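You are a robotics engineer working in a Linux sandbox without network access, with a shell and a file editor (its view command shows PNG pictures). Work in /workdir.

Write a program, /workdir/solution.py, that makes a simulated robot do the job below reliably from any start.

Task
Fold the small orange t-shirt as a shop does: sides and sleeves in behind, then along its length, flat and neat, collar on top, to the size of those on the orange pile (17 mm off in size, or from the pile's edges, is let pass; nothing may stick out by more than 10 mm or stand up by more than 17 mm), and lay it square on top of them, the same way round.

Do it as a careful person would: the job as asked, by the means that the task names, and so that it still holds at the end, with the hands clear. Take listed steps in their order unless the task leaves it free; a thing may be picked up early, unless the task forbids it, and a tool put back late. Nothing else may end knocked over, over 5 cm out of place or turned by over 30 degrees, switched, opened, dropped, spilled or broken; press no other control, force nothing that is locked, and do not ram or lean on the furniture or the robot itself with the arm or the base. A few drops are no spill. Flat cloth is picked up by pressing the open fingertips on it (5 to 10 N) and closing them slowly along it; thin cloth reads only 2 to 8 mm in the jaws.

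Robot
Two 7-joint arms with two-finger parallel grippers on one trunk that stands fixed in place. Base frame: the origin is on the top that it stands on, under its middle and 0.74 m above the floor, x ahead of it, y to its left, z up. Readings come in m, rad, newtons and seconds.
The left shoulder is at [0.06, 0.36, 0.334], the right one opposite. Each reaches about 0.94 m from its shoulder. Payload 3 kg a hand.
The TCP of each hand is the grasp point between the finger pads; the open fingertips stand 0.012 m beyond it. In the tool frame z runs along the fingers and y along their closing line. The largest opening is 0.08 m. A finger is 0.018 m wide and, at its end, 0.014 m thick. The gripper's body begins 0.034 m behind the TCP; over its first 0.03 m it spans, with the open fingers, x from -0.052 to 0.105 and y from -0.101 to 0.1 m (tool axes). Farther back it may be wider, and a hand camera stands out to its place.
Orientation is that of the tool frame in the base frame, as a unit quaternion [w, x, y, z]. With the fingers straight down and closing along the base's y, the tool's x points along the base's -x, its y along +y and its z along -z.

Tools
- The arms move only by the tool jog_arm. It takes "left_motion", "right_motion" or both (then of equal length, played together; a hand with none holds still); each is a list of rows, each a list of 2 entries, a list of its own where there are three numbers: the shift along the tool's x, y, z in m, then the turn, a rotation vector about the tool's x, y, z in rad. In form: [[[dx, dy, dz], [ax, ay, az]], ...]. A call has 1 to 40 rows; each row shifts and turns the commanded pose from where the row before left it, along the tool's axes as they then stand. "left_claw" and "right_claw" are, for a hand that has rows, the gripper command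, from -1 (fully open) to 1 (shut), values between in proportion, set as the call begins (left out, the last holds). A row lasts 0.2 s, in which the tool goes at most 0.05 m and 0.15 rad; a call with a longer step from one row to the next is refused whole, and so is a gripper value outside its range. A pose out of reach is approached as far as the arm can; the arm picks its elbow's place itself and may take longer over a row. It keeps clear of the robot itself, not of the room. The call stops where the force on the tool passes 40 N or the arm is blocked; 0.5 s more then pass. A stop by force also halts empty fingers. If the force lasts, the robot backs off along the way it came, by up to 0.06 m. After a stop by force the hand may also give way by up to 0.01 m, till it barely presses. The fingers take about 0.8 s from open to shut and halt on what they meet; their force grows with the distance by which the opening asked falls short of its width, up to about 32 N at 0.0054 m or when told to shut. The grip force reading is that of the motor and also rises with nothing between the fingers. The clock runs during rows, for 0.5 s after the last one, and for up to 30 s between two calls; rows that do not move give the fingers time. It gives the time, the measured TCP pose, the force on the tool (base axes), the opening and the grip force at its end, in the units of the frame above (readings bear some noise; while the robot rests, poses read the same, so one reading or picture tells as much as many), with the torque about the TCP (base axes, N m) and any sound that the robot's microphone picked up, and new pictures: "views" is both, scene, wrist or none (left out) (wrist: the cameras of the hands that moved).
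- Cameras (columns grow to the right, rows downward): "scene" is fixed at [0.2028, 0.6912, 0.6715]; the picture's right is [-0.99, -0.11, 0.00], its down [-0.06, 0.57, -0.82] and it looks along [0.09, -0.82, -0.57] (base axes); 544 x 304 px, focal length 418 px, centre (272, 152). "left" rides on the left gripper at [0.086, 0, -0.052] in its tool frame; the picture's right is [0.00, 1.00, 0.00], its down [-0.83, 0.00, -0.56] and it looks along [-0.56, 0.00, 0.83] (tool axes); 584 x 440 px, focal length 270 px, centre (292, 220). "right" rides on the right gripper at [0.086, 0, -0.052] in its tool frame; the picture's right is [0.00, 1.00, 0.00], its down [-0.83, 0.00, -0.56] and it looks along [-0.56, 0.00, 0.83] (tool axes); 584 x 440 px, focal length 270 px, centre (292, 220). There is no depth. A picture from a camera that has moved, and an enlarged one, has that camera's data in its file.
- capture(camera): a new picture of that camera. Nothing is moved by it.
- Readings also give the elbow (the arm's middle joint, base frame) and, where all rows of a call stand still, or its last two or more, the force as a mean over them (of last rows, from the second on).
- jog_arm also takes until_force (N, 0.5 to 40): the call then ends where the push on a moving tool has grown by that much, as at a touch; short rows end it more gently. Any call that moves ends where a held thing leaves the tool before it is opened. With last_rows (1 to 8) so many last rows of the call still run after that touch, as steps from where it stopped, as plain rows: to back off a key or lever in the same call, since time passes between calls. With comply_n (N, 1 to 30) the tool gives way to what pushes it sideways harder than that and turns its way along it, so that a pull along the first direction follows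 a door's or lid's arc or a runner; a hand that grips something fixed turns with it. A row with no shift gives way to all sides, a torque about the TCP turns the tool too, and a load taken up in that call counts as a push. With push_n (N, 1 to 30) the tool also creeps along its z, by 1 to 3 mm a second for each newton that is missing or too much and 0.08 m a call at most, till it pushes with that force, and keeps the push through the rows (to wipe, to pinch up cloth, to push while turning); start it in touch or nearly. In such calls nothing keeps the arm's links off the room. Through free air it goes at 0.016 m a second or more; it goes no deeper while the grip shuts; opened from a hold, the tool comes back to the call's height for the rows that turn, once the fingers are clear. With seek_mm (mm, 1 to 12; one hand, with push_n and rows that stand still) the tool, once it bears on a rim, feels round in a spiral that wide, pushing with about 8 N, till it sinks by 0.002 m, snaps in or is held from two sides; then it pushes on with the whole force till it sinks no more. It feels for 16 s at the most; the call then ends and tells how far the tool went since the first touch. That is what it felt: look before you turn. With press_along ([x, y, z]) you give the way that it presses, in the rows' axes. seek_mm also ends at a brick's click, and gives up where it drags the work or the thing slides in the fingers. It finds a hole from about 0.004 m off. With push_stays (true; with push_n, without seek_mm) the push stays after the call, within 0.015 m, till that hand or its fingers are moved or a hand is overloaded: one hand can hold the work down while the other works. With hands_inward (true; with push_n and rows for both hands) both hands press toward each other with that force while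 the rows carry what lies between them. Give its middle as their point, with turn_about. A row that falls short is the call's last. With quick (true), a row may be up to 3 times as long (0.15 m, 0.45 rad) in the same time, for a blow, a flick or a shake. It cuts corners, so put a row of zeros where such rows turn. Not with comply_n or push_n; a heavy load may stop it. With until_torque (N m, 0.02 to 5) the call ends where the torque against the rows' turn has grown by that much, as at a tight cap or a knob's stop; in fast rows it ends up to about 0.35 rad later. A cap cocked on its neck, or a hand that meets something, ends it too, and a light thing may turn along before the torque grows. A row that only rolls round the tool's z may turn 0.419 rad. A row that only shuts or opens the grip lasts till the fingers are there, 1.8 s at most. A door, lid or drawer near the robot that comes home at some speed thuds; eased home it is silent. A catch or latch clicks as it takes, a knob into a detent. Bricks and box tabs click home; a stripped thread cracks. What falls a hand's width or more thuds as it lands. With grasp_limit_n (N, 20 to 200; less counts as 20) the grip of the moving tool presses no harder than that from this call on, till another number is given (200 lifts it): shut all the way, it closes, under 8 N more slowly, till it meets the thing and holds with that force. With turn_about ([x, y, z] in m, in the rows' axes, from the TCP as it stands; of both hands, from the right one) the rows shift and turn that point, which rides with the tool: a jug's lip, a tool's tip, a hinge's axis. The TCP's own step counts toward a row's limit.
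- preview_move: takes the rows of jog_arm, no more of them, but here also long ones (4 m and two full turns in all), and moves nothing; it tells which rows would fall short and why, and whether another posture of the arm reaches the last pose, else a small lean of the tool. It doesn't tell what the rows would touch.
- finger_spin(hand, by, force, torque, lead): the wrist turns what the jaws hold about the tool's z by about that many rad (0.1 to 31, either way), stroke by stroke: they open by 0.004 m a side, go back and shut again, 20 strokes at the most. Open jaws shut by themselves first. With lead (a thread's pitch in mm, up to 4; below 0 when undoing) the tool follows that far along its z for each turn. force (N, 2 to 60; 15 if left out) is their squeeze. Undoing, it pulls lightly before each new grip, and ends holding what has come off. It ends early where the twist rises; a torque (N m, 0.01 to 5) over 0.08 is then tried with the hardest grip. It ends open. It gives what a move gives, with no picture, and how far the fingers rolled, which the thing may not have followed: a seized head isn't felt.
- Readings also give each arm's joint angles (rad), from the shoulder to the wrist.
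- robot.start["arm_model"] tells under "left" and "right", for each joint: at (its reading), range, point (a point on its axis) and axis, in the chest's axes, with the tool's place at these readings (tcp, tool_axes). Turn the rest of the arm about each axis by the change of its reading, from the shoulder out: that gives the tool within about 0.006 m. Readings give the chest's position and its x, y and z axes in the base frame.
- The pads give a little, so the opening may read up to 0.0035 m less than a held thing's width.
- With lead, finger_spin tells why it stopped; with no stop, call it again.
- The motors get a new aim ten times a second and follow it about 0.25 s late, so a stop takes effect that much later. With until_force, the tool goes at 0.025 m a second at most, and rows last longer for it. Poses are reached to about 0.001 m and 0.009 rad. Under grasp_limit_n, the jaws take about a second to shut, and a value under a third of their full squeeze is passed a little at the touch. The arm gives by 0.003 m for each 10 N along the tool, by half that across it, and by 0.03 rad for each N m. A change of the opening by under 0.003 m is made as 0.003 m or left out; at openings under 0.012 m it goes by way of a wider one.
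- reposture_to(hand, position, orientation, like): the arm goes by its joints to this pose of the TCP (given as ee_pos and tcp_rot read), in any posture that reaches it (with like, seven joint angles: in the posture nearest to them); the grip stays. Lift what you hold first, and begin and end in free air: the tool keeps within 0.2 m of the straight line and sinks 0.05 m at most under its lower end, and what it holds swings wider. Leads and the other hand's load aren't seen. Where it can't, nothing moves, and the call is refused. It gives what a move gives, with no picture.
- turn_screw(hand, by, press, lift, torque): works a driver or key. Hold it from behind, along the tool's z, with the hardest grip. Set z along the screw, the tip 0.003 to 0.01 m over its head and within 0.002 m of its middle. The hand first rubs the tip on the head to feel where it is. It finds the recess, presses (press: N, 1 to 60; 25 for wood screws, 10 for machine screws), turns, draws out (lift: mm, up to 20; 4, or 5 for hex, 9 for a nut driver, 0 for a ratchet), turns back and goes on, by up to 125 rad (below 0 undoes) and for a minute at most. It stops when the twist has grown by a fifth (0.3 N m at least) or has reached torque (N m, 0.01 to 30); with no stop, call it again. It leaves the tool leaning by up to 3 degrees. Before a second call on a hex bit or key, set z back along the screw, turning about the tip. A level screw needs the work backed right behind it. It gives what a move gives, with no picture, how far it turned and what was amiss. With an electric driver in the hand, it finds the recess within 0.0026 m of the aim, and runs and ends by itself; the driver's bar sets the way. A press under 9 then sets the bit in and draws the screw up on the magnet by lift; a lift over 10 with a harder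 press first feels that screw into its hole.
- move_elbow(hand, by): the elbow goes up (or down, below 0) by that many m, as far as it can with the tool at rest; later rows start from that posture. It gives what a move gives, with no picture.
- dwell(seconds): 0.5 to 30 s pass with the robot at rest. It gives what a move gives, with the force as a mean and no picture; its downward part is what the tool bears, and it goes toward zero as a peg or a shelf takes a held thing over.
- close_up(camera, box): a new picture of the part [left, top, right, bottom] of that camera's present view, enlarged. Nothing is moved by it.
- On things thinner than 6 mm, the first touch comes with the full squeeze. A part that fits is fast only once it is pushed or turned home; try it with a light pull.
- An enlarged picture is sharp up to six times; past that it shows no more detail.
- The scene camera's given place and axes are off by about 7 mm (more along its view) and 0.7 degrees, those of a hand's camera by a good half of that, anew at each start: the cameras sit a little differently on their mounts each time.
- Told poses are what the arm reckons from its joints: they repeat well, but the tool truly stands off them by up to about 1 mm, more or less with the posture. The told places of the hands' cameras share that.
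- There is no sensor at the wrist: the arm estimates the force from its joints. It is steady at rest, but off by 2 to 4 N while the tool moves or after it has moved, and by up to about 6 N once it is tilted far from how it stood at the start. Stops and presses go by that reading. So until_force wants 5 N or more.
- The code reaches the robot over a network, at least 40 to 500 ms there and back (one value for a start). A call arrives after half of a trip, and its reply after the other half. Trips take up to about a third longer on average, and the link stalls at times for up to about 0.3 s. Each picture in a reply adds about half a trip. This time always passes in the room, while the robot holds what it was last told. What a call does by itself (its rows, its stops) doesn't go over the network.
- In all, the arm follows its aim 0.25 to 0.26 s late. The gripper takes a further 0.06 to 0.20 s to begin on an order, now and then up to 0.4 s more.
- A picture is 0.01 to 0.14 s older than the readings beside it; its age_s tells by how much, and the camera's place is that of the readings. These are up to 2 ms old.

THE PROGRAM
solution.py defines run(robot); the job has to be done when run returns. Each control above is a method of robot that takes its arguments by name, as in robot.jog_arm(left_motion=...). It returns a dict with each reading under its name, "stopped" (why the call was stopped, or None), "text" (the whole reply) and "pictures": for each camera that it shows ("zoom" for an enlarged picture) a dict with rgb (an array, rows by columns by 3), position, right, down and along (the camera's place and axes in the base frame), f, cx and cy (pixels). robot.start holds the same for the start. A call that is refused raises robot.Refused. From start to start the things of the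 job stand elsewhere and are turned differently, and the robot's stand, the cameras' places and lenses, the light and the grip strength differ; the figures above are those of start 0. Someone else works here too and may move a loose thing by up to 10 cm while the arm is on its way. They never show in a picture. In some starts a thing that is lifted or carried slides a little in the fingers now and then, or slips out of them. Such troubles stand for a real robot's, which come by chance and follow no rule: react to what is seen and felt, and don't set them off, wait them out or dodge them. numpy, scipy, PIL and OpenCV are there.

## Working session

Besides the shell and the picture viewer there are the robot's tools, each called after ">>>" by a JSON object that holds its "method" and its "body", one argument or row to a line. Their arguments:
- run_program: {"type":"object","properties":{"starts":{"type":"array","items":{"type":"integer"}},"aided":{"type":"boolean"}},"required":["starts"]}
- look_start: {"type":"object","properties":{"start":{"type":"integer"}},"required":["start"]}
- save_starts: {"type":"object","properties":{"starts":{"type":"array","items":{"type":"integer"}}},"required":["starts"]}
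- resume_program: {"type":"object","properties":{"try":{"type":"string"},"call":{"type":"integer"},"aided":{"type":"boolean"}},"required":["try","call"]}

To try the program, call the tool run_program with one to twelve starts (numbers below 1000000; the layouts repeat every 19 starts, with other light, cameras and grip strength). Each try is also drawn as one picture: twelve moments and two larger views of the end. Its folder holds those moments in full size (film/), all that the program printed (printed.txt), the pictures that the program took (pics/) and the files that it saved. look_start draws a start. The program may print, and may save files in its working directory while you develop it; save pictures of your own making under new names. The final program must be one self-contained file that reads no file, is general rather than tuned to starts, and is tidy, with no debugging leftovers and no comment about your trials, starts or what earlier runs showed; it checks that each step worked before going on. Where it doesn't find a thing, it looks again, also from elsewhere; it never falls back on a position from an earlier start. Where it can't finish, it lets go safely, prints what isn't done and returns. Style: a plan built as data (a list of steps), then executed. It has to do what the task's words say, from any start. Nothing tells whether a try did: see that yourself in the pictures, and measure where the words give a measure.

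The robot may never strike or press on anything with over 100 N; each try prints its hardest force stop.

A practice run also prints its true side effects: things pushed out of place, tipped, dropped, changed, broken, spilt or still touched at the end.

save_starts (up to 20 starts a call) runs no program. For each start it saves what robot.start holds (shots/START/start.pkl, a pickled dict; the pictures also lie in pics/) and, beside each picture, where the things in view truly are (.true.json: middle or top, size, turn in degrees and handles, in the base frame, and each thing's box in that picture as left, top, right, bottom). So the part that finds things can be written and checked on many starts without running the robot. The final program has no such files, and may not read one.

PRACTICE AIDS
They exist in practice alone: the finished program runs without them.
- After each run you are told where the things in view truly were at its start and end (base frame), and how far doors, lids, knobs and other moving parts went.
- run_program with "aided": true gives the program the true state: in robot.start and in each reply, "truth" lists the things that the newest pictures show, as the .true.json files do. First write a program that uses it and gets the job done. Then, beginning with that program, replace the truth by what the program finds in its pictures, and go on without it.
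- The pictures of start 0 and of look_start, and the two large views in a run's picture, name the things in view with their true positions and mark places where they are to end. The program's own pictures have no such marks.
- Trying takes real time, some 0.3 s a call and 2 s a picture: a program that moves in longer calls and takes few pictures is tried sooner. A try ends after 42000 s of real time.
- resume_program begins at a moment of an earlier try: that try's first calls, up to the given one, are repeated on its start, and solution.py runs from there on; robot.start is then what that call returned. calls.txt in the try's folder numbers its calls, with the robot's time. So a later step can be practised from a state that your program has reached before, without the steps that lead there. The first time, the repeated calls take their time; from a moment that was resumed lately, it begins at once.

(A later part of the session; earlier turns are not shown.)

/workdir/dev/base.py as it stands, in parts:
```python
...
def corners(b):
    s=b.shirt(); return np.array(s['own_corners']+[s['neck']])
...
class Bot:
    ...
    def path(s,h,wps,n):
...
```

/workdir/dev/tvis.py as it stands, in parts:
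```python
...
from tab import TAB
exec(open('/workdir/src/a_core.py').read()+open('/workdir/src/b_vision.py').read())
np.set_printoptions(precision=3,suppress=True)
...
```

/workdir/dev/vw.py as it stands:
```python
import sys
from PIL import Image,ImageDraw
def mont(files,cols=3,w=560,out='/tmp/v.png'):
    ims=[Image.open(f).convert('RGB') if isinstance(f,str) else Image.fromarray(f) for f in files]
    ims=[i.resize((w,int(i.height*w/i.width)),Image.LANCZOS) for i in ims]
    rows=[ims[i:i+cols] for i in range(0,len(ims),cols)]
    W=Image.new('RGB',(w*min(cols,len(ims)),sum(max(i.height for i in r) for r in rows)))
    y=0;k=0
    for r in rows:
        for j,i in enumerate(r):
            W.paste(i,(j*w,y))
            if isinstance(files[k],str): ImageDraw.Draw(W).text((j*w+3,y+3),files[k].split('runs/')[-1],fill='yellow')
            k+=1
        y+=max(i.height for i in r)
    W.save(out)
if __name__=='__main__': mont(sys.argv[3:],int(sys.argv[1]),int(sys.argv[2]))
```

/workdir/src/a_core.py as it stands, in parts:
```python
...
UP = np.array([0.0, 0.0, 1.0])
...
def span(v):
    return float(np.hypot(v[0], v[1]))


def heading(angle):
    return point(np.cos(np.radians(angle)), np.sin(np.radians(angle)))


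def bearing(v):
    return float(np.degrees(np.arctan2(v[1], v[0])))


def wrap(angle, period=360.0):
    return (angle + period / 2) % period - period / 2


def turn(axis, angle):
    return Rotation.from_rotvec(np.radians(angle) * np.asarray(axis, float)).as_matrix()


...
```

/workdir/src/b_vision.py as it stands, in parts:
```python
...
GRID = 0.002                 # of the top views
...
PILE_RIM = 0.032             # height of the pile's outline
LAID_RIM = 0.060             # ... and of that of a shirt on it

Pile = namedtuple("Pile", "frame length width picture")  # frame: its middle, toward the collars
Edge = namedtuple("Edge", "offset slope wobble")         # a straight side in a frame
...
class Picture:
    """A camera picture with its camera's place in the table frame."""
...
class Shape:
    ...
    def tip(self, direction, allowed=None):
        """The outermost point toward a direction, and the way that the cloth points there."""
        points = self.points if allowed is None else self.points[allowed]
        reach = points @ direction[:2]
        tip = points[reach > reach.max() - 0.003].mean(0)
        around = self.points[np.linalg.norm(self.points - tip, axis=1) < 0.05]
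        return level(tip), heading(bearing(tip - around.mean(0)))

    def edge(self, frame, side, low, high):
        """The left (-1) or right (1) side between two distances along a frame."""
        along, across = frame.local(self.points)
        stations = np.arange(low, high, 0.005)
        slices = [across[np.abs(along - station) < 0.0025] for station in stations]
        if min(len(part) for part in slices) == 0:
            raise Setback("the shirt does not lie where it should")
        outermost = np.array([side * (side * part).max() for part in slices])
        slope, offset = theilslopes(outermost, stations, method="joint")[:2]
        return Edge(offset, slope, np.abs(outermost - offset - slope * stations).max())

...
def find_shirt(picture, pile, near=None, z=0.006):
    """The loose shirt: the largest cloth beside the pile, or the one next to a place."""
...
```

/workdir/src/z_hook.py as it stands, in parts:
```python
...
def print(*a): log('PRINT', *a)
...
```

```bash
cd /workdir; cat src/c_job.py
```

```text
# ---------------------------------------------------------------- the job

LENGTH = 0.425               # the flat shirt, from hem to collar
HALF_BODY = 0.155            # ... from its middle to a side seam
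HALF_SPAN = 0.25             # ... and to the tip of a sleeve
SLEEVE_ALONG = 0.315         # from the hem to the tip of a sleeve
BITE = 0.027                 # of cloth from an edge that a pinch takes in
FOLD_ROUND = 0.009           # by which a side fold bulges beyond its line
FOLD_ROLL = 0.016            # by which the collar's half shortens when the folded shirt is turned over
SKEW = 0                     # of the hanging shirt, so that neither collar nor hem droops far
APART = 0.0
TWIST = {LEFT: 0, RIGHT: 0}
PILE_X = 0.58                # where both hands reach the pile
BOARD_HALF = 0.115           # of the board under the pile, across

PARKED = {LEFT: (point(0.62, 0.08, 0.32), facing(-30)),
          RIGHT: (point(0.03, -0.60, 0.30), facing(-20))}

Step = namedtuple("Step", "name action again_from")


class Job:
    """What is known of the table, and where the work is to be done on it."""

    def __init__(self, robot):
        self.rig = Rig(robot, table_angle=45.0)
        self.table_edge = None       # y of the open edge
        self.site = None             # hem's middle of the flat shirt, toward the collar
        self.strip_site = None       # the same once both sides are folded
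        self.pile = None
        self.pushed = 0.0            # how far the board is from its own place
        self.flat = None             # the shirt as last seen flat
        self.true_grip = False       # whether it was laid out from the very corners of one side
        self.packet = None           # fold's middle of the folded shirt, toward the collar

    def park(self, *hands):
        for hand in hands:
            if np.linalg.norm(self.rig.position(hand) - PARKED[hand][0]) > 0.01:
                self.rig.travel(hand, *PARKED[hand])

    def on_table(self, place, margin=0.04):
        return point(place[0], max(place[1], self.table_edge + margin), place[2])

    def see_shirt(self, hand, centre, half, height, yaw, slant=0.0, z=0.006):
        """Look for the shirt at a place; where it isn't seen, once more from higher up."""
        try:
            return find_shirt(self.rig.look(hand, centre, half, height, yaw, slant), self.pile, centre, z)
        except Setback:
            return find_shirt(self.rig.look(hand, centre, 0.45, 0.5, yaw, slant), self.pile, centre, z)

    def see_pile(self):
        """Find the pile anew from straight above it, widening the view if it has gone."""
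        for half, height in ((0.2, 0.34), (0.4, 0.5), (0.2, 0.34)):
            frame = self.pile.frame
            found = find_pile(self.rig.look(LEFT, frame.origin, half, height, frame.angle - 90))
            if found is not None:
                self.pile = found
                if span(found.frame.origin - frame.origin) < 0.04:
                    return found
        raise Setback("the pile is not in view")


def survey(job):
    """Find the mat, the table's edge and the pile, and choose where to fold."""
    rig = job.rig
    rig.shift({hand: [0 * UP] for hand in HANDS}, opening=0.08)
    job.park(RIGHT)
    for centre in (point(0.40, -0.18), point(0.55, -0.12), point(0.45, -0.28)):
        picture = rig.look(LEFT, centre, 0.6, 0.55, -90)
        job.pile = find_pile(picture)
        if job.pile is not None:
            break
    else:
        raise Setback("the pile is not in view")
    angle, job.table_edge = find_mat(picture)
    if abs(angle) > 2:
        rig.axes = turn(UP, angle) @ rig.axes
        raise Setback("the table stands turned")
    sleeve = Frame(point(0.13, max(job.table_edge + 0.022, -0.36)), 171)
    job.site = Frame(sleeve.at(-SLEEVE_ALONG, HALF_SPAN), sleeve.angle)
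    middle = max(job.table_edge + 0.11, -0.29)
    job.strip_site = Frame(point(0.565 + 0.5 * middle, middle), 180)
    job.park(LEFT)


def pick_up(job):
    """Pinch the point that sticks out most and lift the shirt clear of the table."""
    rig = job.rig
    shirt = job.see_shirt(RIGHT, point(0.27, -0.2), 0.45, 0.52, 0)
    x, y = shirt.points.T
    allowed = ((y > job.table_edge + 0.02) & (np.hypot(x, y) > 0.17)
               & (np.linalg.norm(shirt.points - rig.shoulder(RIGHT)[:2], axis=1) > 0.29)
               & (np.linalg.norm(shirt.points - job.pile.frame.origin[:2], axis=1) > 0.22))
    if not allowed.any():
        raise Setback("the shirt lies out of reach")
    outward = shirt.points[allowed] - shirt.middle[:2]
    tip, way = shirt.tip(heading(bearing(outward[np.argmax(np.hypot(*outward.T))])), allowed)
    rig.pinch({RIGHT: (tip - 0.008 * way + 0.003 * UP, facing(closing_yaw(way, 30)))})
    hanging = facing(closing_yaw(heading(35), yaw_of(rig.rotation(RIGHT))))
    rig.move({RIGHT: [(level(tip, 0.1), None), (level(shirt.middle, 0.35), None),
                      (point(0.12, -0.24, 0.54), hanging)]})


def push_board(job, distance):
    """Slide the board with the pile away from the robot, or toward it, by its edge."""
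    rig, start = job.rig, job.pile.frame
    way = np.sign(distance) * start.across
    hand = leaning(facing(start.angle + 90), -way, 8)
    begin = start.origin - (BOARD_HALF + 0.04) * way + 0.0155 * UP
    end = begin + (0.031 + abs(distance)) * way
    rig.travel(LEFT, begin + 0.14 * UP, hand)
    rig.move({LEFT: [(begin + 0.06 * UP, hand)]})
    if rig.move({LEFT: [(begin, None)]}, step=0.005, until_force=12):
        rig.shift({LEFT: [0.12 * UP]})
        raise Setback("the fingers met something beside the board")
    rig.move({LEFT: [(end, None)]}, step=0.012)
    rig.shift({LEFT: [-0.02 * way, -0.03 * way + 0.15 * UP]})
    job.pile = job.pile._replace(frame=Frame(start.origin + abs(distance) * way, start.angle))
    job.pushed += (job.see_pile().frame.origin - start.origin) @ start.across


def room_lacking(job):
    """How far the board must slide for the hands to clear the pile at the hem."""
    frame = job.pile.frame
    nearest = min(frame.at(end * job.pile.length / 2, -job.pile.width / 2)[0] for end in (-1, 1))
    return (job.strip_site.origin[0] + 0.11 - nearest) / frame.across[0]


def make_room(job):
    if room_lacking(job) > 0:
        job.see_pile()
        if room_lacking(job) > 0.005:
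            push_board(job, room_lacking(job) + 0.005)
        if room_lacking(job) > 0.015:
            raise Setback("the pile is still in the way")
    job.park(LEFT)


def drag_out(job, hand, start, end):
    """Lower the hanging shirt on a shallow path, so that its lowest corner trails behind."""
    rotation = facing(closing_yaw(end - start, yaw_of(job.rig.rotation(hand))))
    job.rig.move({hand: [(start, rotation)]}, rest=1)
    job.rig.move({hand: [(level(start + part * (end - start), start[2] + part ** 1.5 * (end - start)[2]), rotation)
                         for part in (0.25, 0.5, 0.75, 1.0)]}, step=0.04)


def draw_out_right(job):
    end = job.on_table(point(0.09, -0.36, 0.08))
    drag_out(job, RIGHT, point(0.45, -0.07, 0.53), end)
    job.rig.move({RIGHT: [(level(end, 0.04), None)]})
    job.rig.release({RIGHT: 0.01 * heading(215)}, opening=0.04)
    job.park(RIGHT)


def take_tip(job, hand, guess, toward, yaw, check=None):
    """Pinch the outermost point of the cloth toward a bearing, looking anew after a miss."""
    for tries_left in (2, 1, 0):
        shirt = job.see_shirt(hand, guess, 0.2, 0.3, yaw, slant=18)
        tip, way = shirt.tip(heading(toward))
        if tip[1] < job.table_edge + 0.012:
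            raise Setback("the corner hangs over the table's edge")
        if check is not None:
            check(tip)
        way = heading(toward + np.clip(wrap(bearing(way) - toward), -35, 35))
        try:
            return job.rig.pinch({hand: (tip - 0.007 * way, facing(closing_yaw(way, yaw)))})
        except Setback:
            if not tries_left:
                raise
            job.rig.shift({hand: [0.1 * UP]}, opening=0.08)
            guess = tip


def take_first_corner(job):
    take_tip(job, LEFT, point(0.33, -0.15), 35, -55)


def draw_out_left(job):
    here = job.rig.position(LEFT)
    start = job.on_table(point(0.12, -0.32, 0.53))
    job.rig.move({LEFT: [(level(here + 0.1 * (start - here), 0.12), None),
                         (level(here + 0.6 * (start - here), 0.42), None)]})
    drag_out(job, LEFT, start, point(0.47, -0.06, 0.2))


def take_opposite_corner(job):
    def far_enough(tip):
        if span(tip - job.rig.position(LEFT)) < 0.28:
            raise Setback("the left hand does not hold a corner")

    take_tip(job, RIGHT, point(0.2, -0.25), 215, -50, far_enough)


def lay_doubled(job):
    """Stretch the diagonal and lay the shirt down doubled, with a free sleeve trailing."""
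    rig, line, way = job.rig, heading(-82), heading(8)
    left, right = rig.position(LEFT), rig.position(RIGHT)
    gap = min(np.linalg.norm(left - right), 0.37)
    start = point(0.21, -0.05, 0.38)
    turned = {LEFT: facing(-12), RIGHT: facing(8)}
    midway = point(0.36, -0.05, 0.36)
    rig.move({LEFT: [(level(left, 0.26), None), (midway, facing(-30)), (start, turned[LEFT])],
              RIGHT: [(level(left, 0.2) + gap * heading(bearing(right - left)), None),
                      (midway + gap * heading(-115), facing(-20)), (start + gap * line, turned[RIGHT])]})
    rig.move({RIGHT: [(start + 0.45 * line, None)]}, step=0.005, until_force=6)
    gap = span(rig.position(RIGHT) - rig.position(LEFT)) - 0.015
    path = [level(start + ahead * way, z) for ahead, z in ((0.0, 0.33), (0.06, 0.29), (0.17, 0.2))]
    rig.move({LEFT: [(place, turned[LEFT]) for place in path + [point(0.47, -0.06, 0.12)]],
              RIGHT: [(place + gap * line, turned[RIGHT]) for place in path]
              + [(point(0.46, -0.44, 0.12), turned[RIGHT])]}, step=0.035)
    rig.move({RIGHT: [(job.on_table(point(0.44, -0.42, 0.045)), None)]}, step=0.035)
    rig.release({RIGHT: 0.005 * line}, opening=0.04)


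def take_other_sleeve(job):
    def sticks_out(tip):
        if (tip - level(job.rig.position(LEFT))) @ heading(151) < 0.075:
            raise Setback("the left hand does not hold the hem")

    take_tip(job, RIGHT, point(0.25, -0.16), 151, 40, sticks_out)
    job.true_grip = False


def lay_flat(job):
    """Hang the shirt by one side, lay it out and fold that side over in the same sweep."""
    rig, site = job.rig, job.site
    way, upright = heading(site.angle - 90 - SKEW), facing(site.angle - 180)
    grips = {LEFT: (0.018, HALF_BODY - BITE), RIGHT: (SLEEVE_ALONG - 0.006 + APART, HALF_SPAN - BITE)}
    drop = (site.at(*grips[RIGHT]) - site.at(*grips[LEFT])) @ way
    # Way left to its place in the spread shirt, height and lean of the hand that has the sleeve.
    sweep = [(0.343, 0.515, 0, 1), (0.583, 0.505, 0, 1), (0.583, 0.465, 0, 1), (0.458, 0.425, 0, 1),
             (0.253, 0.31, 10, 1), (0.115, 0.215, 24, 0.4)]
    stations = [{hand: (site.at(*grips[hand], z - lower) - (short - lower * min(short / 0.25, 1)) * way,
                        leaning(facing(site.angle - 180 + twist * TWIST[hand]), -site.across, lean * (hand == RIGHT)))
                 for hand, lower in ((LEFT, drop), (RIGHT, 0.0))} for short, z, lean, twist in sweep]
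    # Place across the shirt, height and lean of the left hand and of the right while they fold.
    hem_end, sleeve_end = (job.pile.width - 2 * FOLD_ROUND - grips[hand][1] for hand in HANDS)
    fold = [((0.095, 0.085, 0), (0.137, 0.175, 28)), ((0.10, 0.05, 0), (0.115, 0.135, 26)),
            ((0.08, 0.045, 3), (0.035, 0.11, 18)), ((hem_end + 0.01, 0.033, 6), (sleeve_end + 0.03, 0.065, 15)),
            ((hem_end, 0.024, 8), (sleeve_end, 0.028, 15))]
    stations += [{hand: (site.at(grips[hand][0], across, z), leaning(upright, -site.across, lean))
                  for hand, (across, z, lean) in zip(HANDS, row)} for row in fold]
    rise = {hand: (level(0.7 * rig.position(hand) + 0.3 * stations[0][hand][0], 0.18), None) for hand in HANDS}
    rig.follow([rise] + stations[:2], rest=1)
    rig.follow(stations[2:], step=0.032)
    rig.release({hand: -0.02 * site.across for hand in HANDS})


Flat = namedtuple("Flat", "frame hem_corner sleeve_tip fault")


def read_flat(job, shirt):
    """Measure the shirt that lies with one side folded; `fault` tells what is wrong with it."""
    site, width = job.site, job.pile.width
    hem, _ = shirt.ends(site, 0.05)
    fold = shirt.edge(site, 1, hem + 0.04, hem + 0.32)
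    frame = Frame(site.at(hem, fold.offset + fold.slope * hem - width / 2),
                  site.angle - np.degrees(np.arctan(fold.slope)))
    hem, top = shirt.ends(frame, 0.06)
    frame = Frame(frame.at(hem, 0), frame.angle)
    seam = shirt.edge(frame, -1, 0.05, 0.18)
    corner = np.array(frame.local(shirt.tip(heading(frame.angle + 135))[0]))
    sleeve = np.array(frame.local(shirt.tip(heading(frame.angle + 70))[0]))
    along, across = frame.local(shirt.view.points)
    chest = (along > 0.13) & (along < 0.31) & (np.abs(across + 0.01) < 0.06)
    faults = {
        "it lies face up": (~shirt.view.orange[chest]).mean() > 0.03,
        "its length is off": abs(top - hem - LENGTH) > 0.025,
        "the fold is crooked": fold.wobble > 0.012 or abs(seam.slope) > 0.1,
        "the fold is off its line": abs(seam.offset + 0.12 * seam.slope + HALF_BODY) > 0.022,
        "the hem's corner is tucked in": span(corner - (0.0, seam.offset)) > 0.028,
        "the sleeve is not spread": span(sleeve - (SLEEVE_ALONG, seam.offset + 0.3 * seam.slope - 0.1)) > 0.04}
    return Flat(frame, corner, sleeve, ", ".join(fault for fault, found in faults.items() if found))


def take_free_side(job):
    """Pinch hem corner and sleeve tip of the unfolded side; lay it anew if it lies wrong."""
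    rig = job.rig
    job.park(RIGHT)
    shirt = job.see_shirt(LEFT, job.site.at(0.2, -0.06), 0.3, 0.48, -90)
    flat = job.flat = read_flat(job, shirt)
    hem = flat.frame.at(flat.hem_corner[0] + 0.018, flat.hem_corner[1] + 0.007)
    sleeve = flat.frame.at(flat.sleeve_tip[0] - 0.006, flat.sleeve_tip[1] + 0.008)
    if not 0.2 < span(sleeve - hem) < 0.37 or min(hem[1], sleeve[1]) < job.table_edge - 0.015:
        raise Setback("the shirt has not opened out")
    hem, sleeve, rotation = job.on_table(hem, 0.008), job.on_table(sleeve, 0.008), facing(flat.frame.angle - 180)
    rig.travel(LEFT, level(hem, 0.12), rotation)
    rig.travel(RIGHT, level(sleeve, 0.12), rotation)
    rig.pinch({LEFT: (hem, rotation), RIGHT: (sleeve, rotation)})
    if flat.fault or not job.true_grip:
        print("Laying the shirt anew:", flat.fault or "to smooth it")
        job.true_grip = True
        return lay_flat
    return None


def fold_second_side(job):
    """Draw the shirt to the table's edge by the held side, then fold that side over."""
    rig, site, half = job.rig, job.strip_site, job.pile.width / 2
    upright, paths = facing(site.angle - 180), {}
    for hand, lean, height in ((LEFT, 15, 0.024), (RIGHT, 30, 0.03)):
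        along, across = job.flat.frame.local(rig.position(hand))
        line = half - FOLD_ROUND
        radius = -across - (BITE - 0.007) - line
        paths[hand] = [(level(rig.position(hand), 0.025), None), (site.at(along, -line - radius, 0.025), upright)]
        for part in np.linspace(0, 1, 7)[1:]:
            z = 0.02 + 0.8 * radius * np.sin(np.pi * part) + (height - 0.02) * part
            paths[hand].append((site.at(along, -line - radius * np.cos(np.pi * part), z),
                                leaning(upright, site.across, lean * part)))
    rig.move(paths, step=0.028)
    rig.release({hand: 0.022 * site.across for hand in HANDS})


def read_strip(shirt, guess, length):
    """Frame (at the end nearer the pile), length and width of the shirt with both sides in."""
    begin, _ = shirt.ends(guess, 0.04)
    left, right = (shirt.edge(guess, side, begin + 0.03, begin + length - 0.05) for side in (-1, 1))
    slope, offset = (left.slope + right.slope) / 2, (left.offset + right.offset) / 2
    frame = Frame(guess.at(begin, offset + slope * begin), guess.angle - np.degrees(np.arctan(slope)))
    begin, end = shirt.ends(frame, 0.06)
    width = right.offset - left.offset + (right.slope - left.slope) * length / 2
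    return Frame(frame.at(begin, 0), frame.angle), end - begin, width


def fold_hem_up(job):
    """With both hands, fold the hem over toward the collar to the length of the pile."""
    rig = job.rig
    job.park(RIGHT)
    shirt = job.see_shirt(LEFT, job.strip_site.at(0.2, 0), 0.26, 0.42, -90, z=0.01)
    frame, length, width = read_strip(shirt, job.strip_site, LENGTH)
    if abs(width - job.pile.width) > 0.025:
        raise Setback(f"the sides are folded to a width of {width:.3f} m")
    leans = (11, 22)
    rig.approach(abreast(frame, 0.004, 0.13, 0.11, leans))
    rig.pinch(abreast(frame, 0.004, 0.003, 0.062, leans))
    fold = length - job.pile.length - FOLD_ROLL
    radius = fold - 0.01
    rig.follow([abreast(frame, fold - radius * np.cos(np.pi * part) - 0.035 * part,
                        0.016 + 0.72 * radius * np.sin(np.pi * part) + 0.026 * part, 0.062, leans)
                for part in np.linspace(0, 1, 9)[1:]], step=0.032)
    rig.release({hand: 0.012 * frame.along for hand in HANDS})
    rig.shift({LEFT: [-0.1 * frame.along - 0.02 * frame.across], RIGHT: [-0.1 * frame.across]})
    job.packet = Frame(frame.at(fold, 0), frame.angle)
    job.park(RIGHT)


def see_packet(job):
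    """Frame (at its fold) and length of the folded shirt on the mat."""
    shirt = job.see_shirt(LEFT, job.packet.at(0.12, 0), 0.19, 0.32, -90, z=0.015)
    frame, length, width = read_strip(shirt, job.packet, job.pile.length)
    if abs(length - job.pile.length - FOLD_ROLL) > 0.03 or abs(width - job.pile.width) > 0.03:
        raise Setback(f"the folded shirt measures {length:.3f} by {width:.3f} m")
    return frame, length


def slide(job, start, goal, top, leans):
    """Press the spread fingers of both hands on the folded shirt and slide it to another frame."""
    rig = job.rig
    rig.approach(abreast(start, 0, top + 0.09, 0.09, leans[0]))
    rig.follow([abreast(start, 0, top + 0.012, 0.065, leans[0])], step=0.02)
    rig.press(HANDS, 3)
    heights = {hand: rig.position(hand)[2] for hand in HANDS}
    parts = np.linspace(0, 1, 4 + int(abs(wrap(goal.angle - start.angle)) / 10))[1:]
    stations = [abreast(start.toward(goal, part), 0, 0, 0.065, np.dot((1 - part, part), leans)) for part in parts]
    rig.follow([{hand: (level(place, heights[hand]), rotation) for hand, (place, rotation) in poses.items()}
                for poses in stations], step=0.015, push_n=3)
    rig.shift({LEFT: [0.04 * UP, 0.1 * UP], RIGHT: [0.04 * UP, 0.1 * UP - 0.07 * goal.across]})
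    job.park(RIGHT)


def turn_packet(job):
    """Turn the folded shirt on the mat, so that it lies beside the pile, end for end."""
    frame, length = see_packet(job)
    middle = Frame(frame.at(length / 2 - 0.015, 0), frame.angle - 90)
    goal = Frame(point(0.245, -0.195), 180)
    slide(job, middle, goal, 0.025, ((27, 0), (6, 27)))
    job.packet = Frame(goal.turned(90).at(0.015 - length / 2, 0), 270)


def fetch_board(job):
    """Bring the pile to where both hands reach it."""
    for _ in range(3):
        frame = job.see_pile().frame
        if abs(frame.origin[0] - PILE_X) < 0.025:
            return
        push_board(job, (PILE_X - frame.origin[0]) / frame.across[0])
    raise Setback("the pile did not come within reach")


def lay_on_pile(job):
    """Lift the folded shirt by both shoulders, so that it turns over, and lay it on the pile."""
    rig, pile = job.rig, job.pile.frame
    frame, length = see_packet(job)
    collar, half, leans = Frame(frame.at(length, 0), frame.angle + 180), 0.074, (15, 12)
    rig.approach(abreast(collar, 0.049, 0.14, half + 0.03, leans, -8))
    rig.pinch(abreast(collar, 0.049, 0.006, half, leans, -8), opening=0.064)
    lift = [(0.06, 0.08), (0.1, 0.16), (0.14, 0.215)]
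    fold = -job.pile.length / 2 - 0.012
    rig.follow([abreast(collar, along, z, half, leans) for along, z in lift]
               + [abreast(Frame(collar.at(0.14, 0.07), collar.angle), 0, 0.28, half, leans),
                  abreast(pile, fold, 0.29, half, leans)], step=0.03, rest=3)
    sweep = [(0.0, 0.25, 0), (0.04, 0.23, 0), (0.1, 0.19, 3), (0.145, 0.145, 6), (0.168, 0.11, 10), (0.178, 0.085, 12)]
    rig.follow([abreast(pile, fold + along, z, half, leans, roll) for along, z, roll in sweep], step=0.02)
    rig.release({hand: 0.025 * pile.along for hand in HANDS}, opening=0.036)
    rig.shift({RIGHT: [point(-0.15, -0.1)]})
    job.park(RIGHT)


def square_up(job):
    """Look at the shirt on the pile and slide it until its edges lie over the pile's."""
    pile = job.pile.frame
    for _ in range(4):
        laid = find_laid(job.rig.look(LEFT, pile.origin, 0.2, 0.34, pile.angle - 90), job.pile)
        if span(laid.origin - pile.origin) + 0.002 * abs(wrap(laid.angle - pile.angle)) < 0.009:
            return
        slide(job, laid, pile, PILE_TOP + 0.03, ((14, 22), (14, 22)))
    raise Setback("the shirt does not lie square on the pile")


def return_board(job):
    for _ in range(3):
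        if abs(job.pushed) < 0.025:
            break
        job.see_pile()
        push_board(job, -job.pushed)
    if abs(job.pushed) > 0.04:
        raise Setback("the board is not back in its place")
    job.park(LEFT)


PLAN = [
    Step("find the mat and the pile", survey, survey),
    Step("pick the shirt up", pick_up, pick_up),
    Step("slide the pile out of the way", make_room, pick_up),
    Step("draw the shirt out with the right hand", draw_out_right, pick_up),
    Step("take its trailing corner", take_first_corner, pick_up),
    Step("draw it out with the left hand", draw_out_left, pick_up),
    Step("take the opposite corner", take_opposite_corner, pick_up),
    Step("lay it down doubled", lay_doubled, pick_up),
    Step("take the other sleeve", take_other_sleeve, pick_up),
    Step("lay it flat and fold one side in", lay_flat, pick_up),
    Step("take the other side", take_free_side, pick_up),
    Step("fold the other side in", fold_second_side, pick_up),
    Step("fold it along its length", fold_hem_up, pick_up),
    Step("turn the folded shirt", turn_packet, pick_up),
    Step("bring the pile within reach", fetch_board, fetch_board),
    Step("lay the shirt on the pile", lay_on_pile, pick_up),
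    Step("square it up", square_up, square_up),
    Step("slide the pile back", return_board, return_board),
]
MOST_REPEATS = 8


def let_go(job):
    """Put down whatever is held in the middle of the table and take the hands away."""
    rig = job.rig
    spots = {LEFT: point(0.38, -0.14, 0.06), RIGHT: point(0.17, -0.22, 0.06)}
    for _ in range(3):
        try:
            free = [hand for hand in HANDS if hand not in rig.holding]
            for hand in free:
                rig.shift({hand: [0 * UP, max(0.2 - rig.position(hand)[2], 0) * UP]}, opening=0.08)
            job.park(*free)
            if rig.holding:
                rig.move({hand: [(level(spots[hand], max(rig.position(hand)[2], 0.2)), None), (spots[hand], None)]
                          for hand in rig.holding})
                rig.release({hand: 0 * UP for hand in rig.holding}, opening=0.05)
            return job.park(*HANDS)
        except Setback as setback:
            print("While letting go:", setback)


def run(robot):
    job = Job(robot)
    actions = [step.action for step in PLAN]
    index, repeats = 0, 0
    while index < len(PLAN):
        step = PLAN[index]
        try:
            back_to = step.action(job)
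        except Setback as setback:
            print(f"Could not {step.name}: {setback}.")
            let_go(job)
            back_to = step.again_from
        repeats += back_to is not None
        if repeats > MOST_REPEATS:
            let_go(job)
            print("Not done:", "; ".join(left.name for left in PLAN[index:]))
            return
        index = index + 1 if back_to is None else actions.index(back_to)
    print("The shirt is folded and lies on the pile.")
```

```bash
cd /workdir; cat src/z_hook.py src/t_stop.py src/t_lay.py; cat dev/res.py; cat dev/v2.py; cat dev/lg.sh
```

```text
# ================================================================ DEVELOPMENT HOOK
import pickle, time, traceback, builtins
np.set_printoptions(precision=3, suppress=True, linewidth=200)
DBG = dict(n=0, calls=0, step='', t0=time.time())
def log(*a):
    with open('log.txt', 'a') as f: builtins.print(*a, file=f)
def print(*a): log('PRINT', *a)
def _truth(rig):
    t = rig.now.get('truth') or []
    return t['things'] if isinstance(t, dict) else t
def _shirt(rig):
    for x in _truth(rig):
        if x['name'].startswith('small'):
            return 'open %.2f top %.3f corners %s' % (x['lies_open'], x['top_z'], str(np.array(x['own_corners'] + [x['neck']]) @ rig.axes).replace('\n', ''))
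_call = Rig.call
def call(self, tool, **a):
    r = _call(self, tool, **a); DBG['calls'] += 1
    notes = [l for l in r['text'].split('\n') if 'out of reach' in l or 'stopped' in l]
    if notes: log('   note', DBG['calls'], tool, notes)
    if tool == 'jog_arm' and ('push_n' in a and any(k.endswith('claw') for k in a) or 'until_force' in a):
        log('   touch', DBG['calls'], *[(h[0], self.position(h), self.now[h + '_grip_width'], self.now[h + '_wrist_force']) for h in HANDS if h + '_motion' in a], 'gap %.3f' % span(self.position(LEFT) - self.position(RIGHT)))
    if tool == 'close_up':
        DBG['n'] += 1; name = '%02d_%s' % (DBG['n'], DBG['step'])
        pickle.dump(dict(pic=r['pictures']['zoom'], truth=r.get('truth'), axes=self.axes, hands={h: self.position(h) for h in HANDS}), open(name + '.pkl', 'wb'))
        log('   pic', name, _shirt(self))
    return r
Rig.call = call
_pinch = Rig.pinch
def pinch(self, grips, **k):
    log('   pinch', {h[0]: (p, round(wrap(yaw_of(R)))) for h, (p, R) in grips.items()}); return _pinch(self, grips, **k)
Rig.pinch = pinch
_read_flat = read_flat
def read_flat(job, shirt):
    f = _read_flat(job, shirt); log('   flat', f.frame.origin, round(f.frame.angle, 1), f.hem_corner, f.sleeve_tip, f.fault); return f
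_read_strip = read_strip
def read_strip(*a):
    f = _read_strip(*a); log('   strip', f[0].origin, round(f[0].angle, 1), np.array(f[1:])); return f
_find_laid = find_laid
def find_laid(picture, pile):
    f = _find_laid(picture, pile); log('   laid', np.array(pile.frame.local(f.origin)), round(f.angle - pile.frame.angle), 'pile', pile.frame.origin, round(pile.frame.angle), np.array(pile[1:3])); return f
def snap(job, name, cam='scene', box=None):
    DBG['n'] += 1; rig = job.rig
    r = _call(rig, 'capture', camera=cam) if box is None else _call(rig, 'close_up', camera=cam, box=box); DBG['calls'] += 1
    pickle.dump(dict(pic=next(iter(r['pictures'].values())), truth=r.get('truth'), axes=rig.axes), open('%02d_%s.pkl' % (DBG['n'], name), 'wb')); log('   snap', name, _shirt(rig))
def side_view(job):
    R = facing(20, 35); cam = level(job.pile.frame.origin, 0.16) - 0.27 * heading(20)
    try: job.park(LEFT); job.rig.travel(RIGHT, cam - R @ Rig.CAMERA, R); snap(job, 'side', RIGHT, [120, 90, 464, 350]); job.park(RIGHT)
    except Setback as e: log('   side view failed', e)
def _state(job):
    def enc(v):
        if isinstance(v, Picture): return None
        if isinstance(v, Frame): return ('Frame', v.origin.tolist(), v.angle)
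        if isinstance(v, tuple) and hasattr(v, '_fields'): return (type(v).__name__,) + tuple(enc(x) for x in v)
        return v.tolist() if isinstance(v, (np.ndarray, np.generic)) else v
    return {**{k: enc(v) for k, v in vars(job).items() if k != 'rig'}, 'holding': sorted(job.rig.holding)}
def _wrap(fn):
    def go(job):
        DBG['step'] = fn.__name__; rig = job.rig
        if RESUME and not DBG.get('resumed'):
            if fn.__name__ != RESUME[1]: return None
            DBG['resumed'] = True; DBG['calls'] = RESUME[0]
            def dec(v):
                if isinstance(v, tuple) and v[0] == 'Frame': return Frame(v[1], v[2])
                if isinstance(v, tuple): return globals()[v[0]](*(list(map(dec, v[1:])) + [None])[:len(globals()[v[0]]._fields)])
                return np.array(v) if isinstance(v, list) else v
            st = dict(RESUME[2]); rig.holding = set(st.pop('holding'))
            for k, v in st.items(): setattr(job, k, dec(v))
        log('STEP', fn.__name__, 'call', DBG['calls'], 't=%.0f' % rig.now['time_s'], 'real %.0f' % (time.time() - DBG['t0']), *[(h[0], rig.now[h + '_grip_width']) for h in sorted(rig.holding)])
        with open('states.txt', 'a') as f: builtins.print(DBG['calls'], fn.__name__, _state(job), file=f)
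        if fn.__name__ in STOP_AT or time.time() - DBG['t0'] > REAL_LIMIT: raise StopIteration
        if fn.__name__ == 'return_board' and job.packet is not None: side_view(job)
        return fn(job)
    go.__name__ = fn.__name__
    return go
STOP_AT, REAL_LIMIT, RESUME = (), 1e9, None
_W = {s.action: _wrap(s.action) for s in PLAN}
for _f, _g in _W.items(): globals()[_f.__name__] = _g
PLAN = [Step(s.name, _W[s.action], _W[s.again_from]) for s in PLAN]
_run = run
def run(robot):
    if RESUME: robot.start['arm_model'] = AM
    try: _run(robot)
    except StopIteration: log('STOPPED')
    except Exception: log(traceback.format_exc()); raise
    log('END real %.0f' % (time.time() - DBG['t0']))

def let_go(job): raise StopIteration
MOST_REPEATS = 3

def let_go(job): raise StopIteration
MOST_REPEATS = 99
VARS = [(0, 0.008, 0, 55), (0, 0.008, 0, 0), (0, 0.008, 0, 55), (0, 0.008, 0, -40), (0, 0.008, 0, 55), (0, 0.008, 0, 45)]
_rf = read_flat
def read_flat(job, shirt):
    global SKEW, APART
    f = _rf(job, shirt)
    if not VARS: raise StopIteration
    SKEW, APART, TWIST[LEFT], TWIST[RIGHT] = v = VARS.pop(0); log('   next', v)
    sleeve = Frame(point(0.13, max(job.table_edge + 0.022, -0.36)), 171)
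    job.site = Frame(sleeve.at(-SLEEVE_ALONG, HALF_SPAN), sleeve.angle); DBG['job'] = job
    return f._replace(fault='test')
_follow = Rig.follow
def follow(rig, st, **k):
    if DBG['step'] == 'lay_flat' and k.get('rest'):
        _follow(rig, st, **{**k, 'rest': 5}); job = DBG['job']
        snap(job, 'hang', 'scene', [130, 0, 450, 200])
        t = [x for x in _truth(rig) if x['name'].startswith('small')]
        if t:
            P = np.array(t[0]['own_corners'] + [t[0]['neck']]) @ rig.axes; a, b = job.site.local(P); z = rig.position(RIGHT)[2]; b = b + 0.36
            log('   HANG', ' '.join('%s(%d,%d,%d)' % (n, 1000 * a[i], 1000 * b[i], 1000 * (z - P[i, 2])) for i, n in enumerate(['h', 'h', 's', 's', 'n']) if z - P[i, 2] > 0.14))
    else: return _follow(rig, st, **k)
Rig.follow = follow
"usage: res.py run_dir call [stop_step ...]  -> dev build that resumes at that call"
import sys,os,subprocess
d,call=sys.argv[1],sys.argv[2]
line=[l for l in open(f'/workdir/runs/{d}/states.txt') if l.split()[0]==call.split(':')[0] and (':' not in call or l.split()[1]==call.split(':')[1])][-1]
n,step,state=line.strip().split(' ',2)
state=state.replace('np.float64','float').replace('np.float32','float')
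open('/tmp/res_tail.py','w').write('\n'+open('/workdir/dev/am.py').read()+f'\nRESUME=({n},{step!r},{state})\nSTOP_AT={tuple(sys.argv[3:])!r}\n')
subprocess.run(['/workdir/src/mk.sh','z_hook.py',*os.environ.get('X','').split(),'/tmp/res_tail.py']); print(n,step)
"v2.py cols px [o cx cy half z] files : raw pictures, or ortho views in the table frame (x up, y left)"
import sys,pickle,numpy as np,cv2; sys.path.insert(0,'/workdir/dev')
from vw import mont
def proj(p,P):
    d=np.asarray(P,float)-np.array(p['position']); z=np.maximum(d@np.array(p['along']),1e-3)
    return np.stack([p['cx']+p['f']*(d@np.array(p['right']))/z,p['cy']+p['f']*(d@np.array(p['down']))/z],-1)
COL=[(0,255,0),(0,255,0),(0,255,255),(0,255,255),(255,0,255)]
def shirt(d):
    t=d.get('truth') or []
    t=t['things'] if isinstance(t,dict) else t
    t=[x for x in t if x['name'].startswith('small')]
    return np.array(t[0]['own_corners']+[t[0]['neck']]) if t else np.zeros((0,3))
def label(o,f): cv2.putText(o,f.split('runs/')[-1][:-4].replace('start','s'),(3,o.shape[0]-6),0,0.5,(255,255,0),1); return o
def raw(f):
    d=pickle.load(open(f,'rb')); p=d['pic']; o=p['rgb'].copy()
    for k,uv in enumerate(proj(p,shirt(d))): cv2.circle(o,tuple(int(x) for x in np.clip(uv,-99,999)),4,COL[k],1)
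    return label(o,f)
def orth(f,cx,cy,half,z,px):
    d=pickle.load(open(f,'rb')); p=d['pic']; res=2*half/px; x1,y1=cx+half,cy+half
    X,Y=np.meshgrid(x1-res*np.arange(px),y1-res*np.arange(px),indexing='ij')
    uv=(proj(p,np.stack([X,Y,np.full_like(X,z)],-1)@d['axes'].T)-0.5).astype(np.float32)
    o=cv2.remap(p['rgb'],uv[...,0],uv[...,1],cv2.INTER_LINEAR); g=o.copy()
    st=0.05 if half<0.22 else 0.1
    for x in np.arange(-0.8,1,st):
        r=int(round((x1-x)/res)); cv2.line(g,(0,r),(2000,r),(0,255,0),1); r=int(round((y1-x)/res)); cv2.line(g,(r,0),(r,2000),(0,255,0),1)
    o=cv2.addWeighted(o,0.85,g,0.15,0)
    for x in np.arange(-0.8,1,0.1):
        cv2.putText(o,'%.1f'%x,(0,int((x1-x)/res)),0,0.35,(0,255,255)); cv2.putText(o,'%.1f'%x,(int((y1-x)/res),10),0,0.35,(0,255,255))
    for k,q in enumerate(shirt(d)@d['axes']): cv2.circle(o,(int((y1-q[1])/res),int((x1-q[0])/res)),4,COL[k],1)
    return label(o,f)
if __name__=='__main__':
    a=sys.argv; cols,px=int(a[1]),int(a[2])
    ims=[orth(f,*map(float,a[4:8]),px) for f in a[8:]] if a[3]=='o' else [raw(f) for f in a[3:]]
    mont(ims,cols,px)
#!/bin/bash
for d in "$@"; do echo "#### $d"; sed -e 's/array//g; s/corners.*//; s/  */ /g; s/\[ /[/g; s/ \]/]/g; s/ real [0-9]*//' /workdir/runs/$d/log.txt | grep -v "^ pinch\|^ touch" | cut -c1-230; done
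```

View /workdir/start0/pics/000_scene.png

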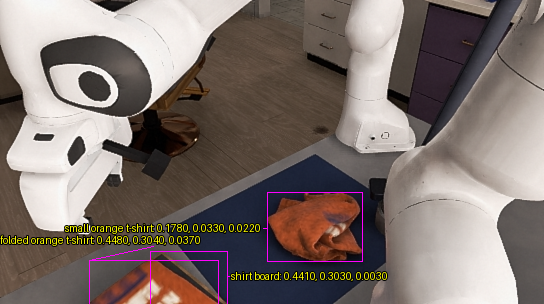

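```bash
cd /workdir; ls runs/022_start0 runs/022_start2 runs/030_start0 runs/005_start1 runs/010_start13| head -150; ls shots | head -30; ls shots/0
```

```text
runs/005_start1:
a.pkl
a.png
calls.txt
film
film.png
pics
printed.txt
solution.py

runs/010_start13:
a.pkl
a.png
calls.txt
film
film.png
pics
printed.txt
solution.py

runs/022_start0:
01_survey.pkl
02_pick_up.pkl
03_make_room.pkl
04_make_room.pkl
05_take_first_corner.pkl
06_take_opposite_corner.pkl
07_take_other_sleeve.pkl
08_take_free_side.pkl
09_take_free_side.pkl
10_take_free_side.pkl
11_fold_hem_up.pkl
12_return_board.pkl
13_return_board.pkl
14_return_board.pkl
15_lay_on_pile.pkl
16_check_pile.pkl
calls.txt
film
film.png
log.txt
pics
printed.txt
solution.py
states.txt

runs/022_start2:
01_survey.pkl
02_pick_up.pkl
03_take_first_corner.pkl
04_take_opposite_corner.pkl
05_take_other_sleeve.pkl
06_pick_up.pkl
07_take_first_corner.pkl
08_take_opposite_corner.pkl
09_take_other_sleeve.pkl
10_take_free_side.pkl
11_pick_up.pkl
12_take_first_corner.pkl
13_take_opposite_corner.pkl
14_take_other_sleeve.pkl
15_take_free_side.pkl
calls.txt
film
film.png
log.txt
pics
printed.txt
solution.py
states.txt

runs/030_start0:
01_take_free_side.pkl
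02_hang.pkl
03_take_free_side.pkl
04_hang.pkl
05_take_free_side.pkl
06_hang.pkl
07_take_free_side.pkl
08_hang.pkl
09_take_free_side.pkl
10_hang.pkl
11_take_free_side.pkl
12_hang.pkl
13_take_free_side.pkl
calls.txt
film
film.png
log.txt
pics
printed.txt
solution.py
states.txt
0
1
10
11
12
13
14
15
16
17
18
2
3
4
5
6
7
8
9
pics
start.pkl
```

```bash
cd /workdir; python3 dev/v2.py 3 520 o 0.2 -0.15 0.28 0.006 runs/022_start{0,2,3,5,15,18}/02_pick_up.pkl; python3 - <<'E'
import pickle,numpy as np,glob
np.set_printoptions(precision=3,suppress=True,linewidth=200)
d=pickle.load(open('/workdir/runs/022_start0/02_pick_up.pkl','rb'))
t=d['truth']; t=t['things'] if isinstance(t,dict) else t
for x in t: print(x)
E
```

```text
{'name': 'small orange t-shirt', 'centre': [0.178, 0.033, 0.022], 'corners': [[0.259, -0.044, 0.015], [0.252, 0.094, 0.016], [0.089, 0.099, 0.01], [0.119, -0.082, 0.005]], 'top_z': 0.065, 'own_corners': [[0.227, 0.007, 0.003], [0.171, 0.033, 0.002], [0.208, 0.097, 0.001], [0.114, -0.072, 0.002]], 'lies_open': 0.22, 'neck': [0.122, 0.048, 0.002]}
{'name': 'folded orange t-shirt', 'centre': [0.448, 0.304, 0.037], 'size': [0.189, 0.229, 0.021], 'yaw': 57.0, 'tilt': 0, 'foot_top_z': [0.027, 0.048]}
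{'name': 'folded orange t-shirt', 'centre': [0.432, 0.303, 0.016], 'size': [0.189, 0.229, 0.021], 'yaw': 54.0, 'tilt': 0, 'foot_top_z': [0.004, 0.028]}
{'name': 'shirt board', 'centre': [0.441, 0.303, 0.003], 'size': [0.23, 0.28, 0.006], 'yaw': 55.0, 'tilt': 0, 'foot_top_z': [0.0, 0.006]}
```

View /tmp/v.png

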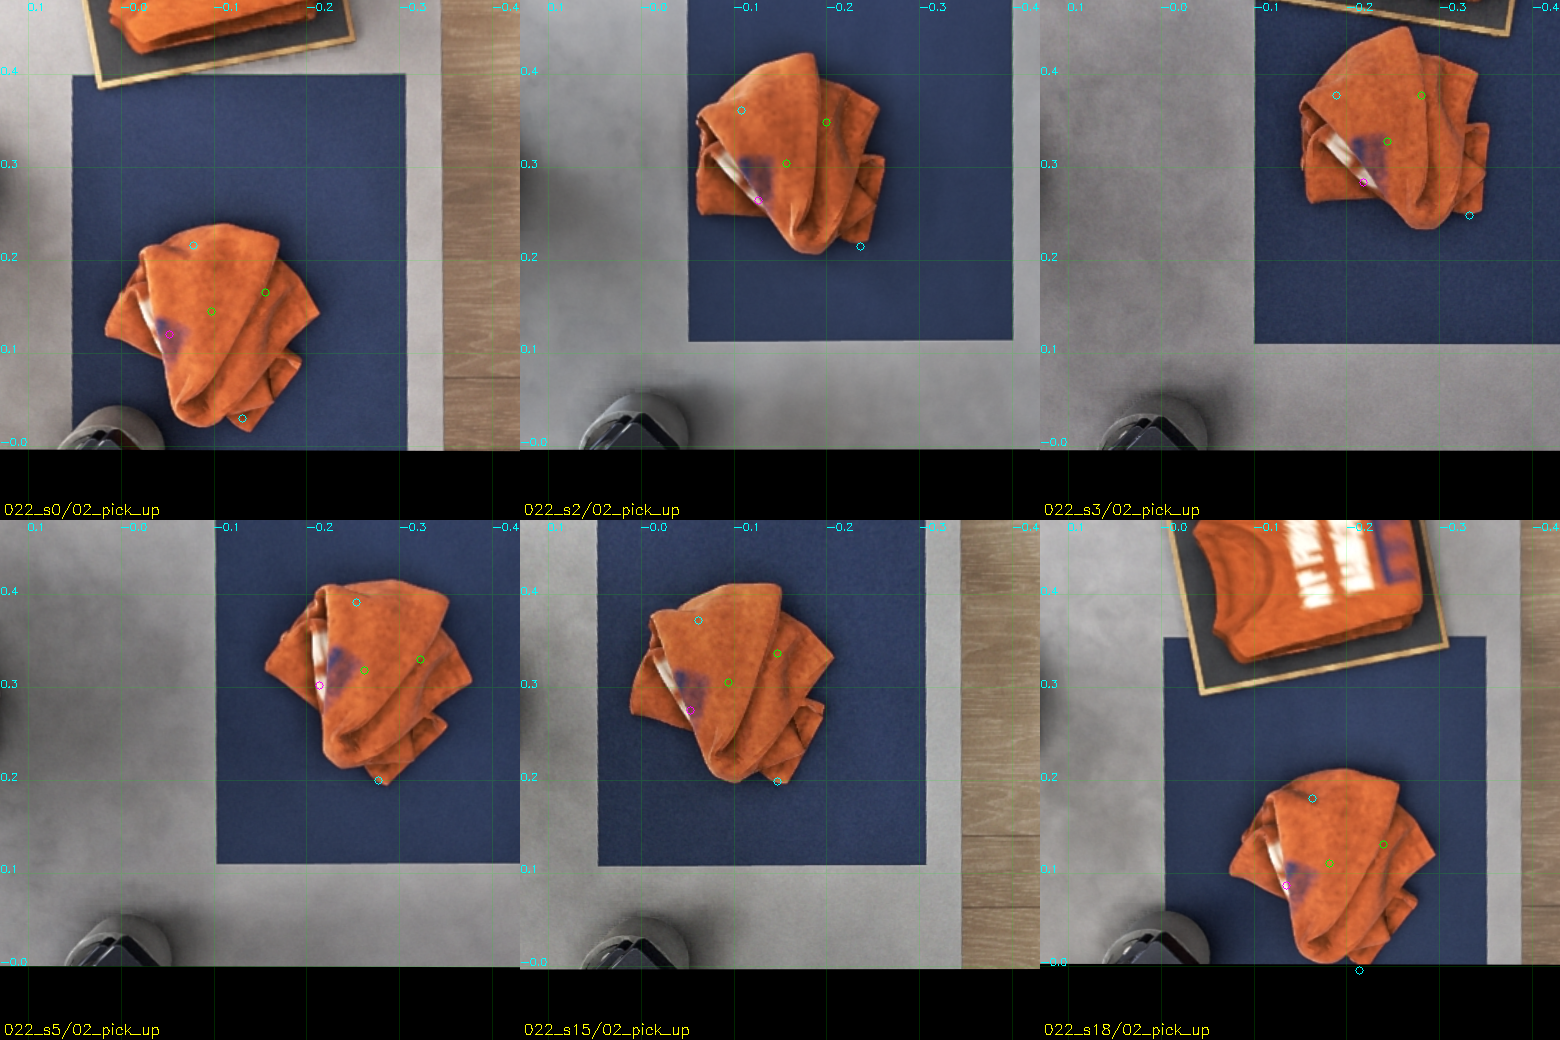

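```bash
cd /workdir; python3 - <<'E'
import re
s=open('src/b_vision.py').read()
s=s.replace('''    def edge(self, frame, side, low, high):''','''    def cuffs(self):
        """Sleeve ends in the outline, the clearest first, each as its upper corner and the way that it points.

        A cuff is a straight edge of its known length between two square corners. The sleeve's
        upper side is the one that runs on farther from its corner.
        """
        contour = max(cv2.findContours(self.mask.astype(np.uint8), cv2.RETR_EXTERNAL, cv2.CHAIN_APPROX_NONE)[0], key=len)
        outline = ndimage.gaussian_filter1d(self.view.points[contour[:, 0, 1], contour[:, 0, 0], :2], 1, 0, mode="wrap")
        simple = cv2.approxPolyDP(outline.astype(np.float32), 0.006, True)[:, 0]
        sides = np.roll(simple, -1, 0) - simple
        turns = np.array([wrap(bearing(side) - bearing(sides[index - 1])) for index, side in enumerate(sides)])
        turns *= np.sign(turns.sum())
        found = []
        for index, side in enumerate(sides):
            after = (index + 1) % len(sides)
            misfit = abs(span(side) - CUFF) / 0.02 + (abs(turns[index] - 90) + abs(turns[after] - 90)) / 40
            if misfit < 2:
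                upper = index if span(sides[index - 1]) > span(sides[after]) else after
                way = heading(bearing(sides[upper - 1])) - heading(bearing(sides[upper]))
                near = np.linalg.norm(self.points - simple[upper], axis=1) < 0.015
                found.append((misfit, self.tip(heading(bearing(way)), near)[0], heading(bearing(way))))
        return [cuff[1:] for cuff in sorted(found, key=lambda cuff: cuff[0])]

    def edge(self, frame, side, low, high):''')
s=s.replace('''LAID_RIM = 0.060             # ... and of that of a shirt on it
''','''LAID_RIM = 0.060             # ... and of that of a shirt on it
CUFF = 0.096                 # length of a sleeve's end
''')
open('src/b_vision.py','w').write(s)
E
cat > dev/tc.py <<'E'
import sys,pickle,glob,numpy as np,cv2
sys.path.insert(0,'/workdir/dev')
from vw import mont
exec(open('/workdir/src/a_core.py').read()+open('/workdir/src/b_vision.py').read())
ims=[]
for f in sys.argv[3:]:
    d=pickle.load(open(f,'rb')); ax=d.get('axes',turn(UP,45))
    pic=Picture(d['pic'],ax)
    t=d.get('truth') or []; t=t['things'] if isinstance(t,dict) else t
    sh=[x for x in t if x['name'].startswith('small')]
    if not sh: continue
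    C=np.array(sh[0]['own_corners'])@ax
    try: s=find_shirt(pic,None,np.array(sh[0]['centre'])@ax)
    except Setback: continue
    cs=s.cuffs(); v=s.view; o=cv2.resize(v.rgb,None,fx=2,fy=2)
    def px(p): return tuple(int(a) for a in ((np.array(p[:2])-v.points[0,0,:2])/GRID*2+1)[::-1])
    for k,q in enumerate(C): cv2.circle(o,px(q),4,(0,255,0) if k<2 else (0,255,255),1)
    for k,(p,w) in enumerate(cs): cv2.line(o,px(p),px(p+0.03*w),(255,255,255) if k==0 else (255,0,255),2)
    c=px(s.middle); h=int(max(150,np.abs(s.points-s.middle[:2]).max()*1000+20))
    o=cv2.getRectSubPix(o,(2*h,2*h),c)[::-1,::-1].copy()
    o=cv2.resize(o,(320,320)); cv2.putText(o,f.split('runs/')[-1][:-4].replace('start','s'),(3,314),0,0.4,(255,255,0),1); ims.append(o)
    print(f.split('runs/')[-1],[int(1000*np.linalg.norm(C[2:,:2]-p[:2],axis=1).min()) for p,w in cs])
mont(ims,int(sys.argv[1]),int(sys.argv[2]))
E
python3 dev/tc.py 6 270 runs/022_*/*pick_up.pkl runs/022_*/*take_other_sleeve.pkl
```

```text
022_start0/02_pick_up.pkl [11]
022_start15/02_pick_up.pkl [48]
022_start15/08_pick_up.pkl [91]
022_start15/13_pick_up.pkl []
022_start18/02_pick_up.pkl [95]
022_start18/09_pick_up.pkl []
022_start18/13_pick_up.pkl []
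022_start18/17_pick_up.pkl []
022_start18/21_pick_up.pkl []
022_start2/02_pick_up.pkl [8, 41]
022_start2/06_pick_up.pkl []
022_start2/11_pick_up.pkl [80]
022_start3/02_pick_up.pkl [10]
022_start3/03_pick_up.pkl [337, 273]
022_start3/10_pick_up.pkl []
022_start5/02_pick_up.pkl [5]
022_start5/03_pick_up.pkl [5]
022_start5/09_pick_up.pkl []
022_start5/13_pick_up.pkl []
022_start0/07_take_other_sleeve.pkl [11]
022_start15/05_take_other_sleeve.pkl [291]
022_start15/11_take_other_sleeve.pkl []
022_start18/07_take_other_sleeve.pkl [236, 132]
022_start18/12_take_other_sleeve.pkl []
022_start2/05_take_other_sleeve.pkl [261]
022_start2/09_take_other_sleeve.pkl [82]
022_start2/14_take_other_sleeve.pkl [17, 288, 138]
022_start3/08_take_other_sleeve.pkl []
022_start3/13_take_other_sleeve.pkl [11, 272]
022_start5/06_take_other_sleeve.pkl [230, 55]
022_start5/07_take_other_sleeve.pkl []
022_start5/08_take_other_sleeve.pkl []
022_start5/12_take_other_sleeve.pkl [183, 120, 120]
022_start5/16_take_other_sleeve.pkl [153]
```

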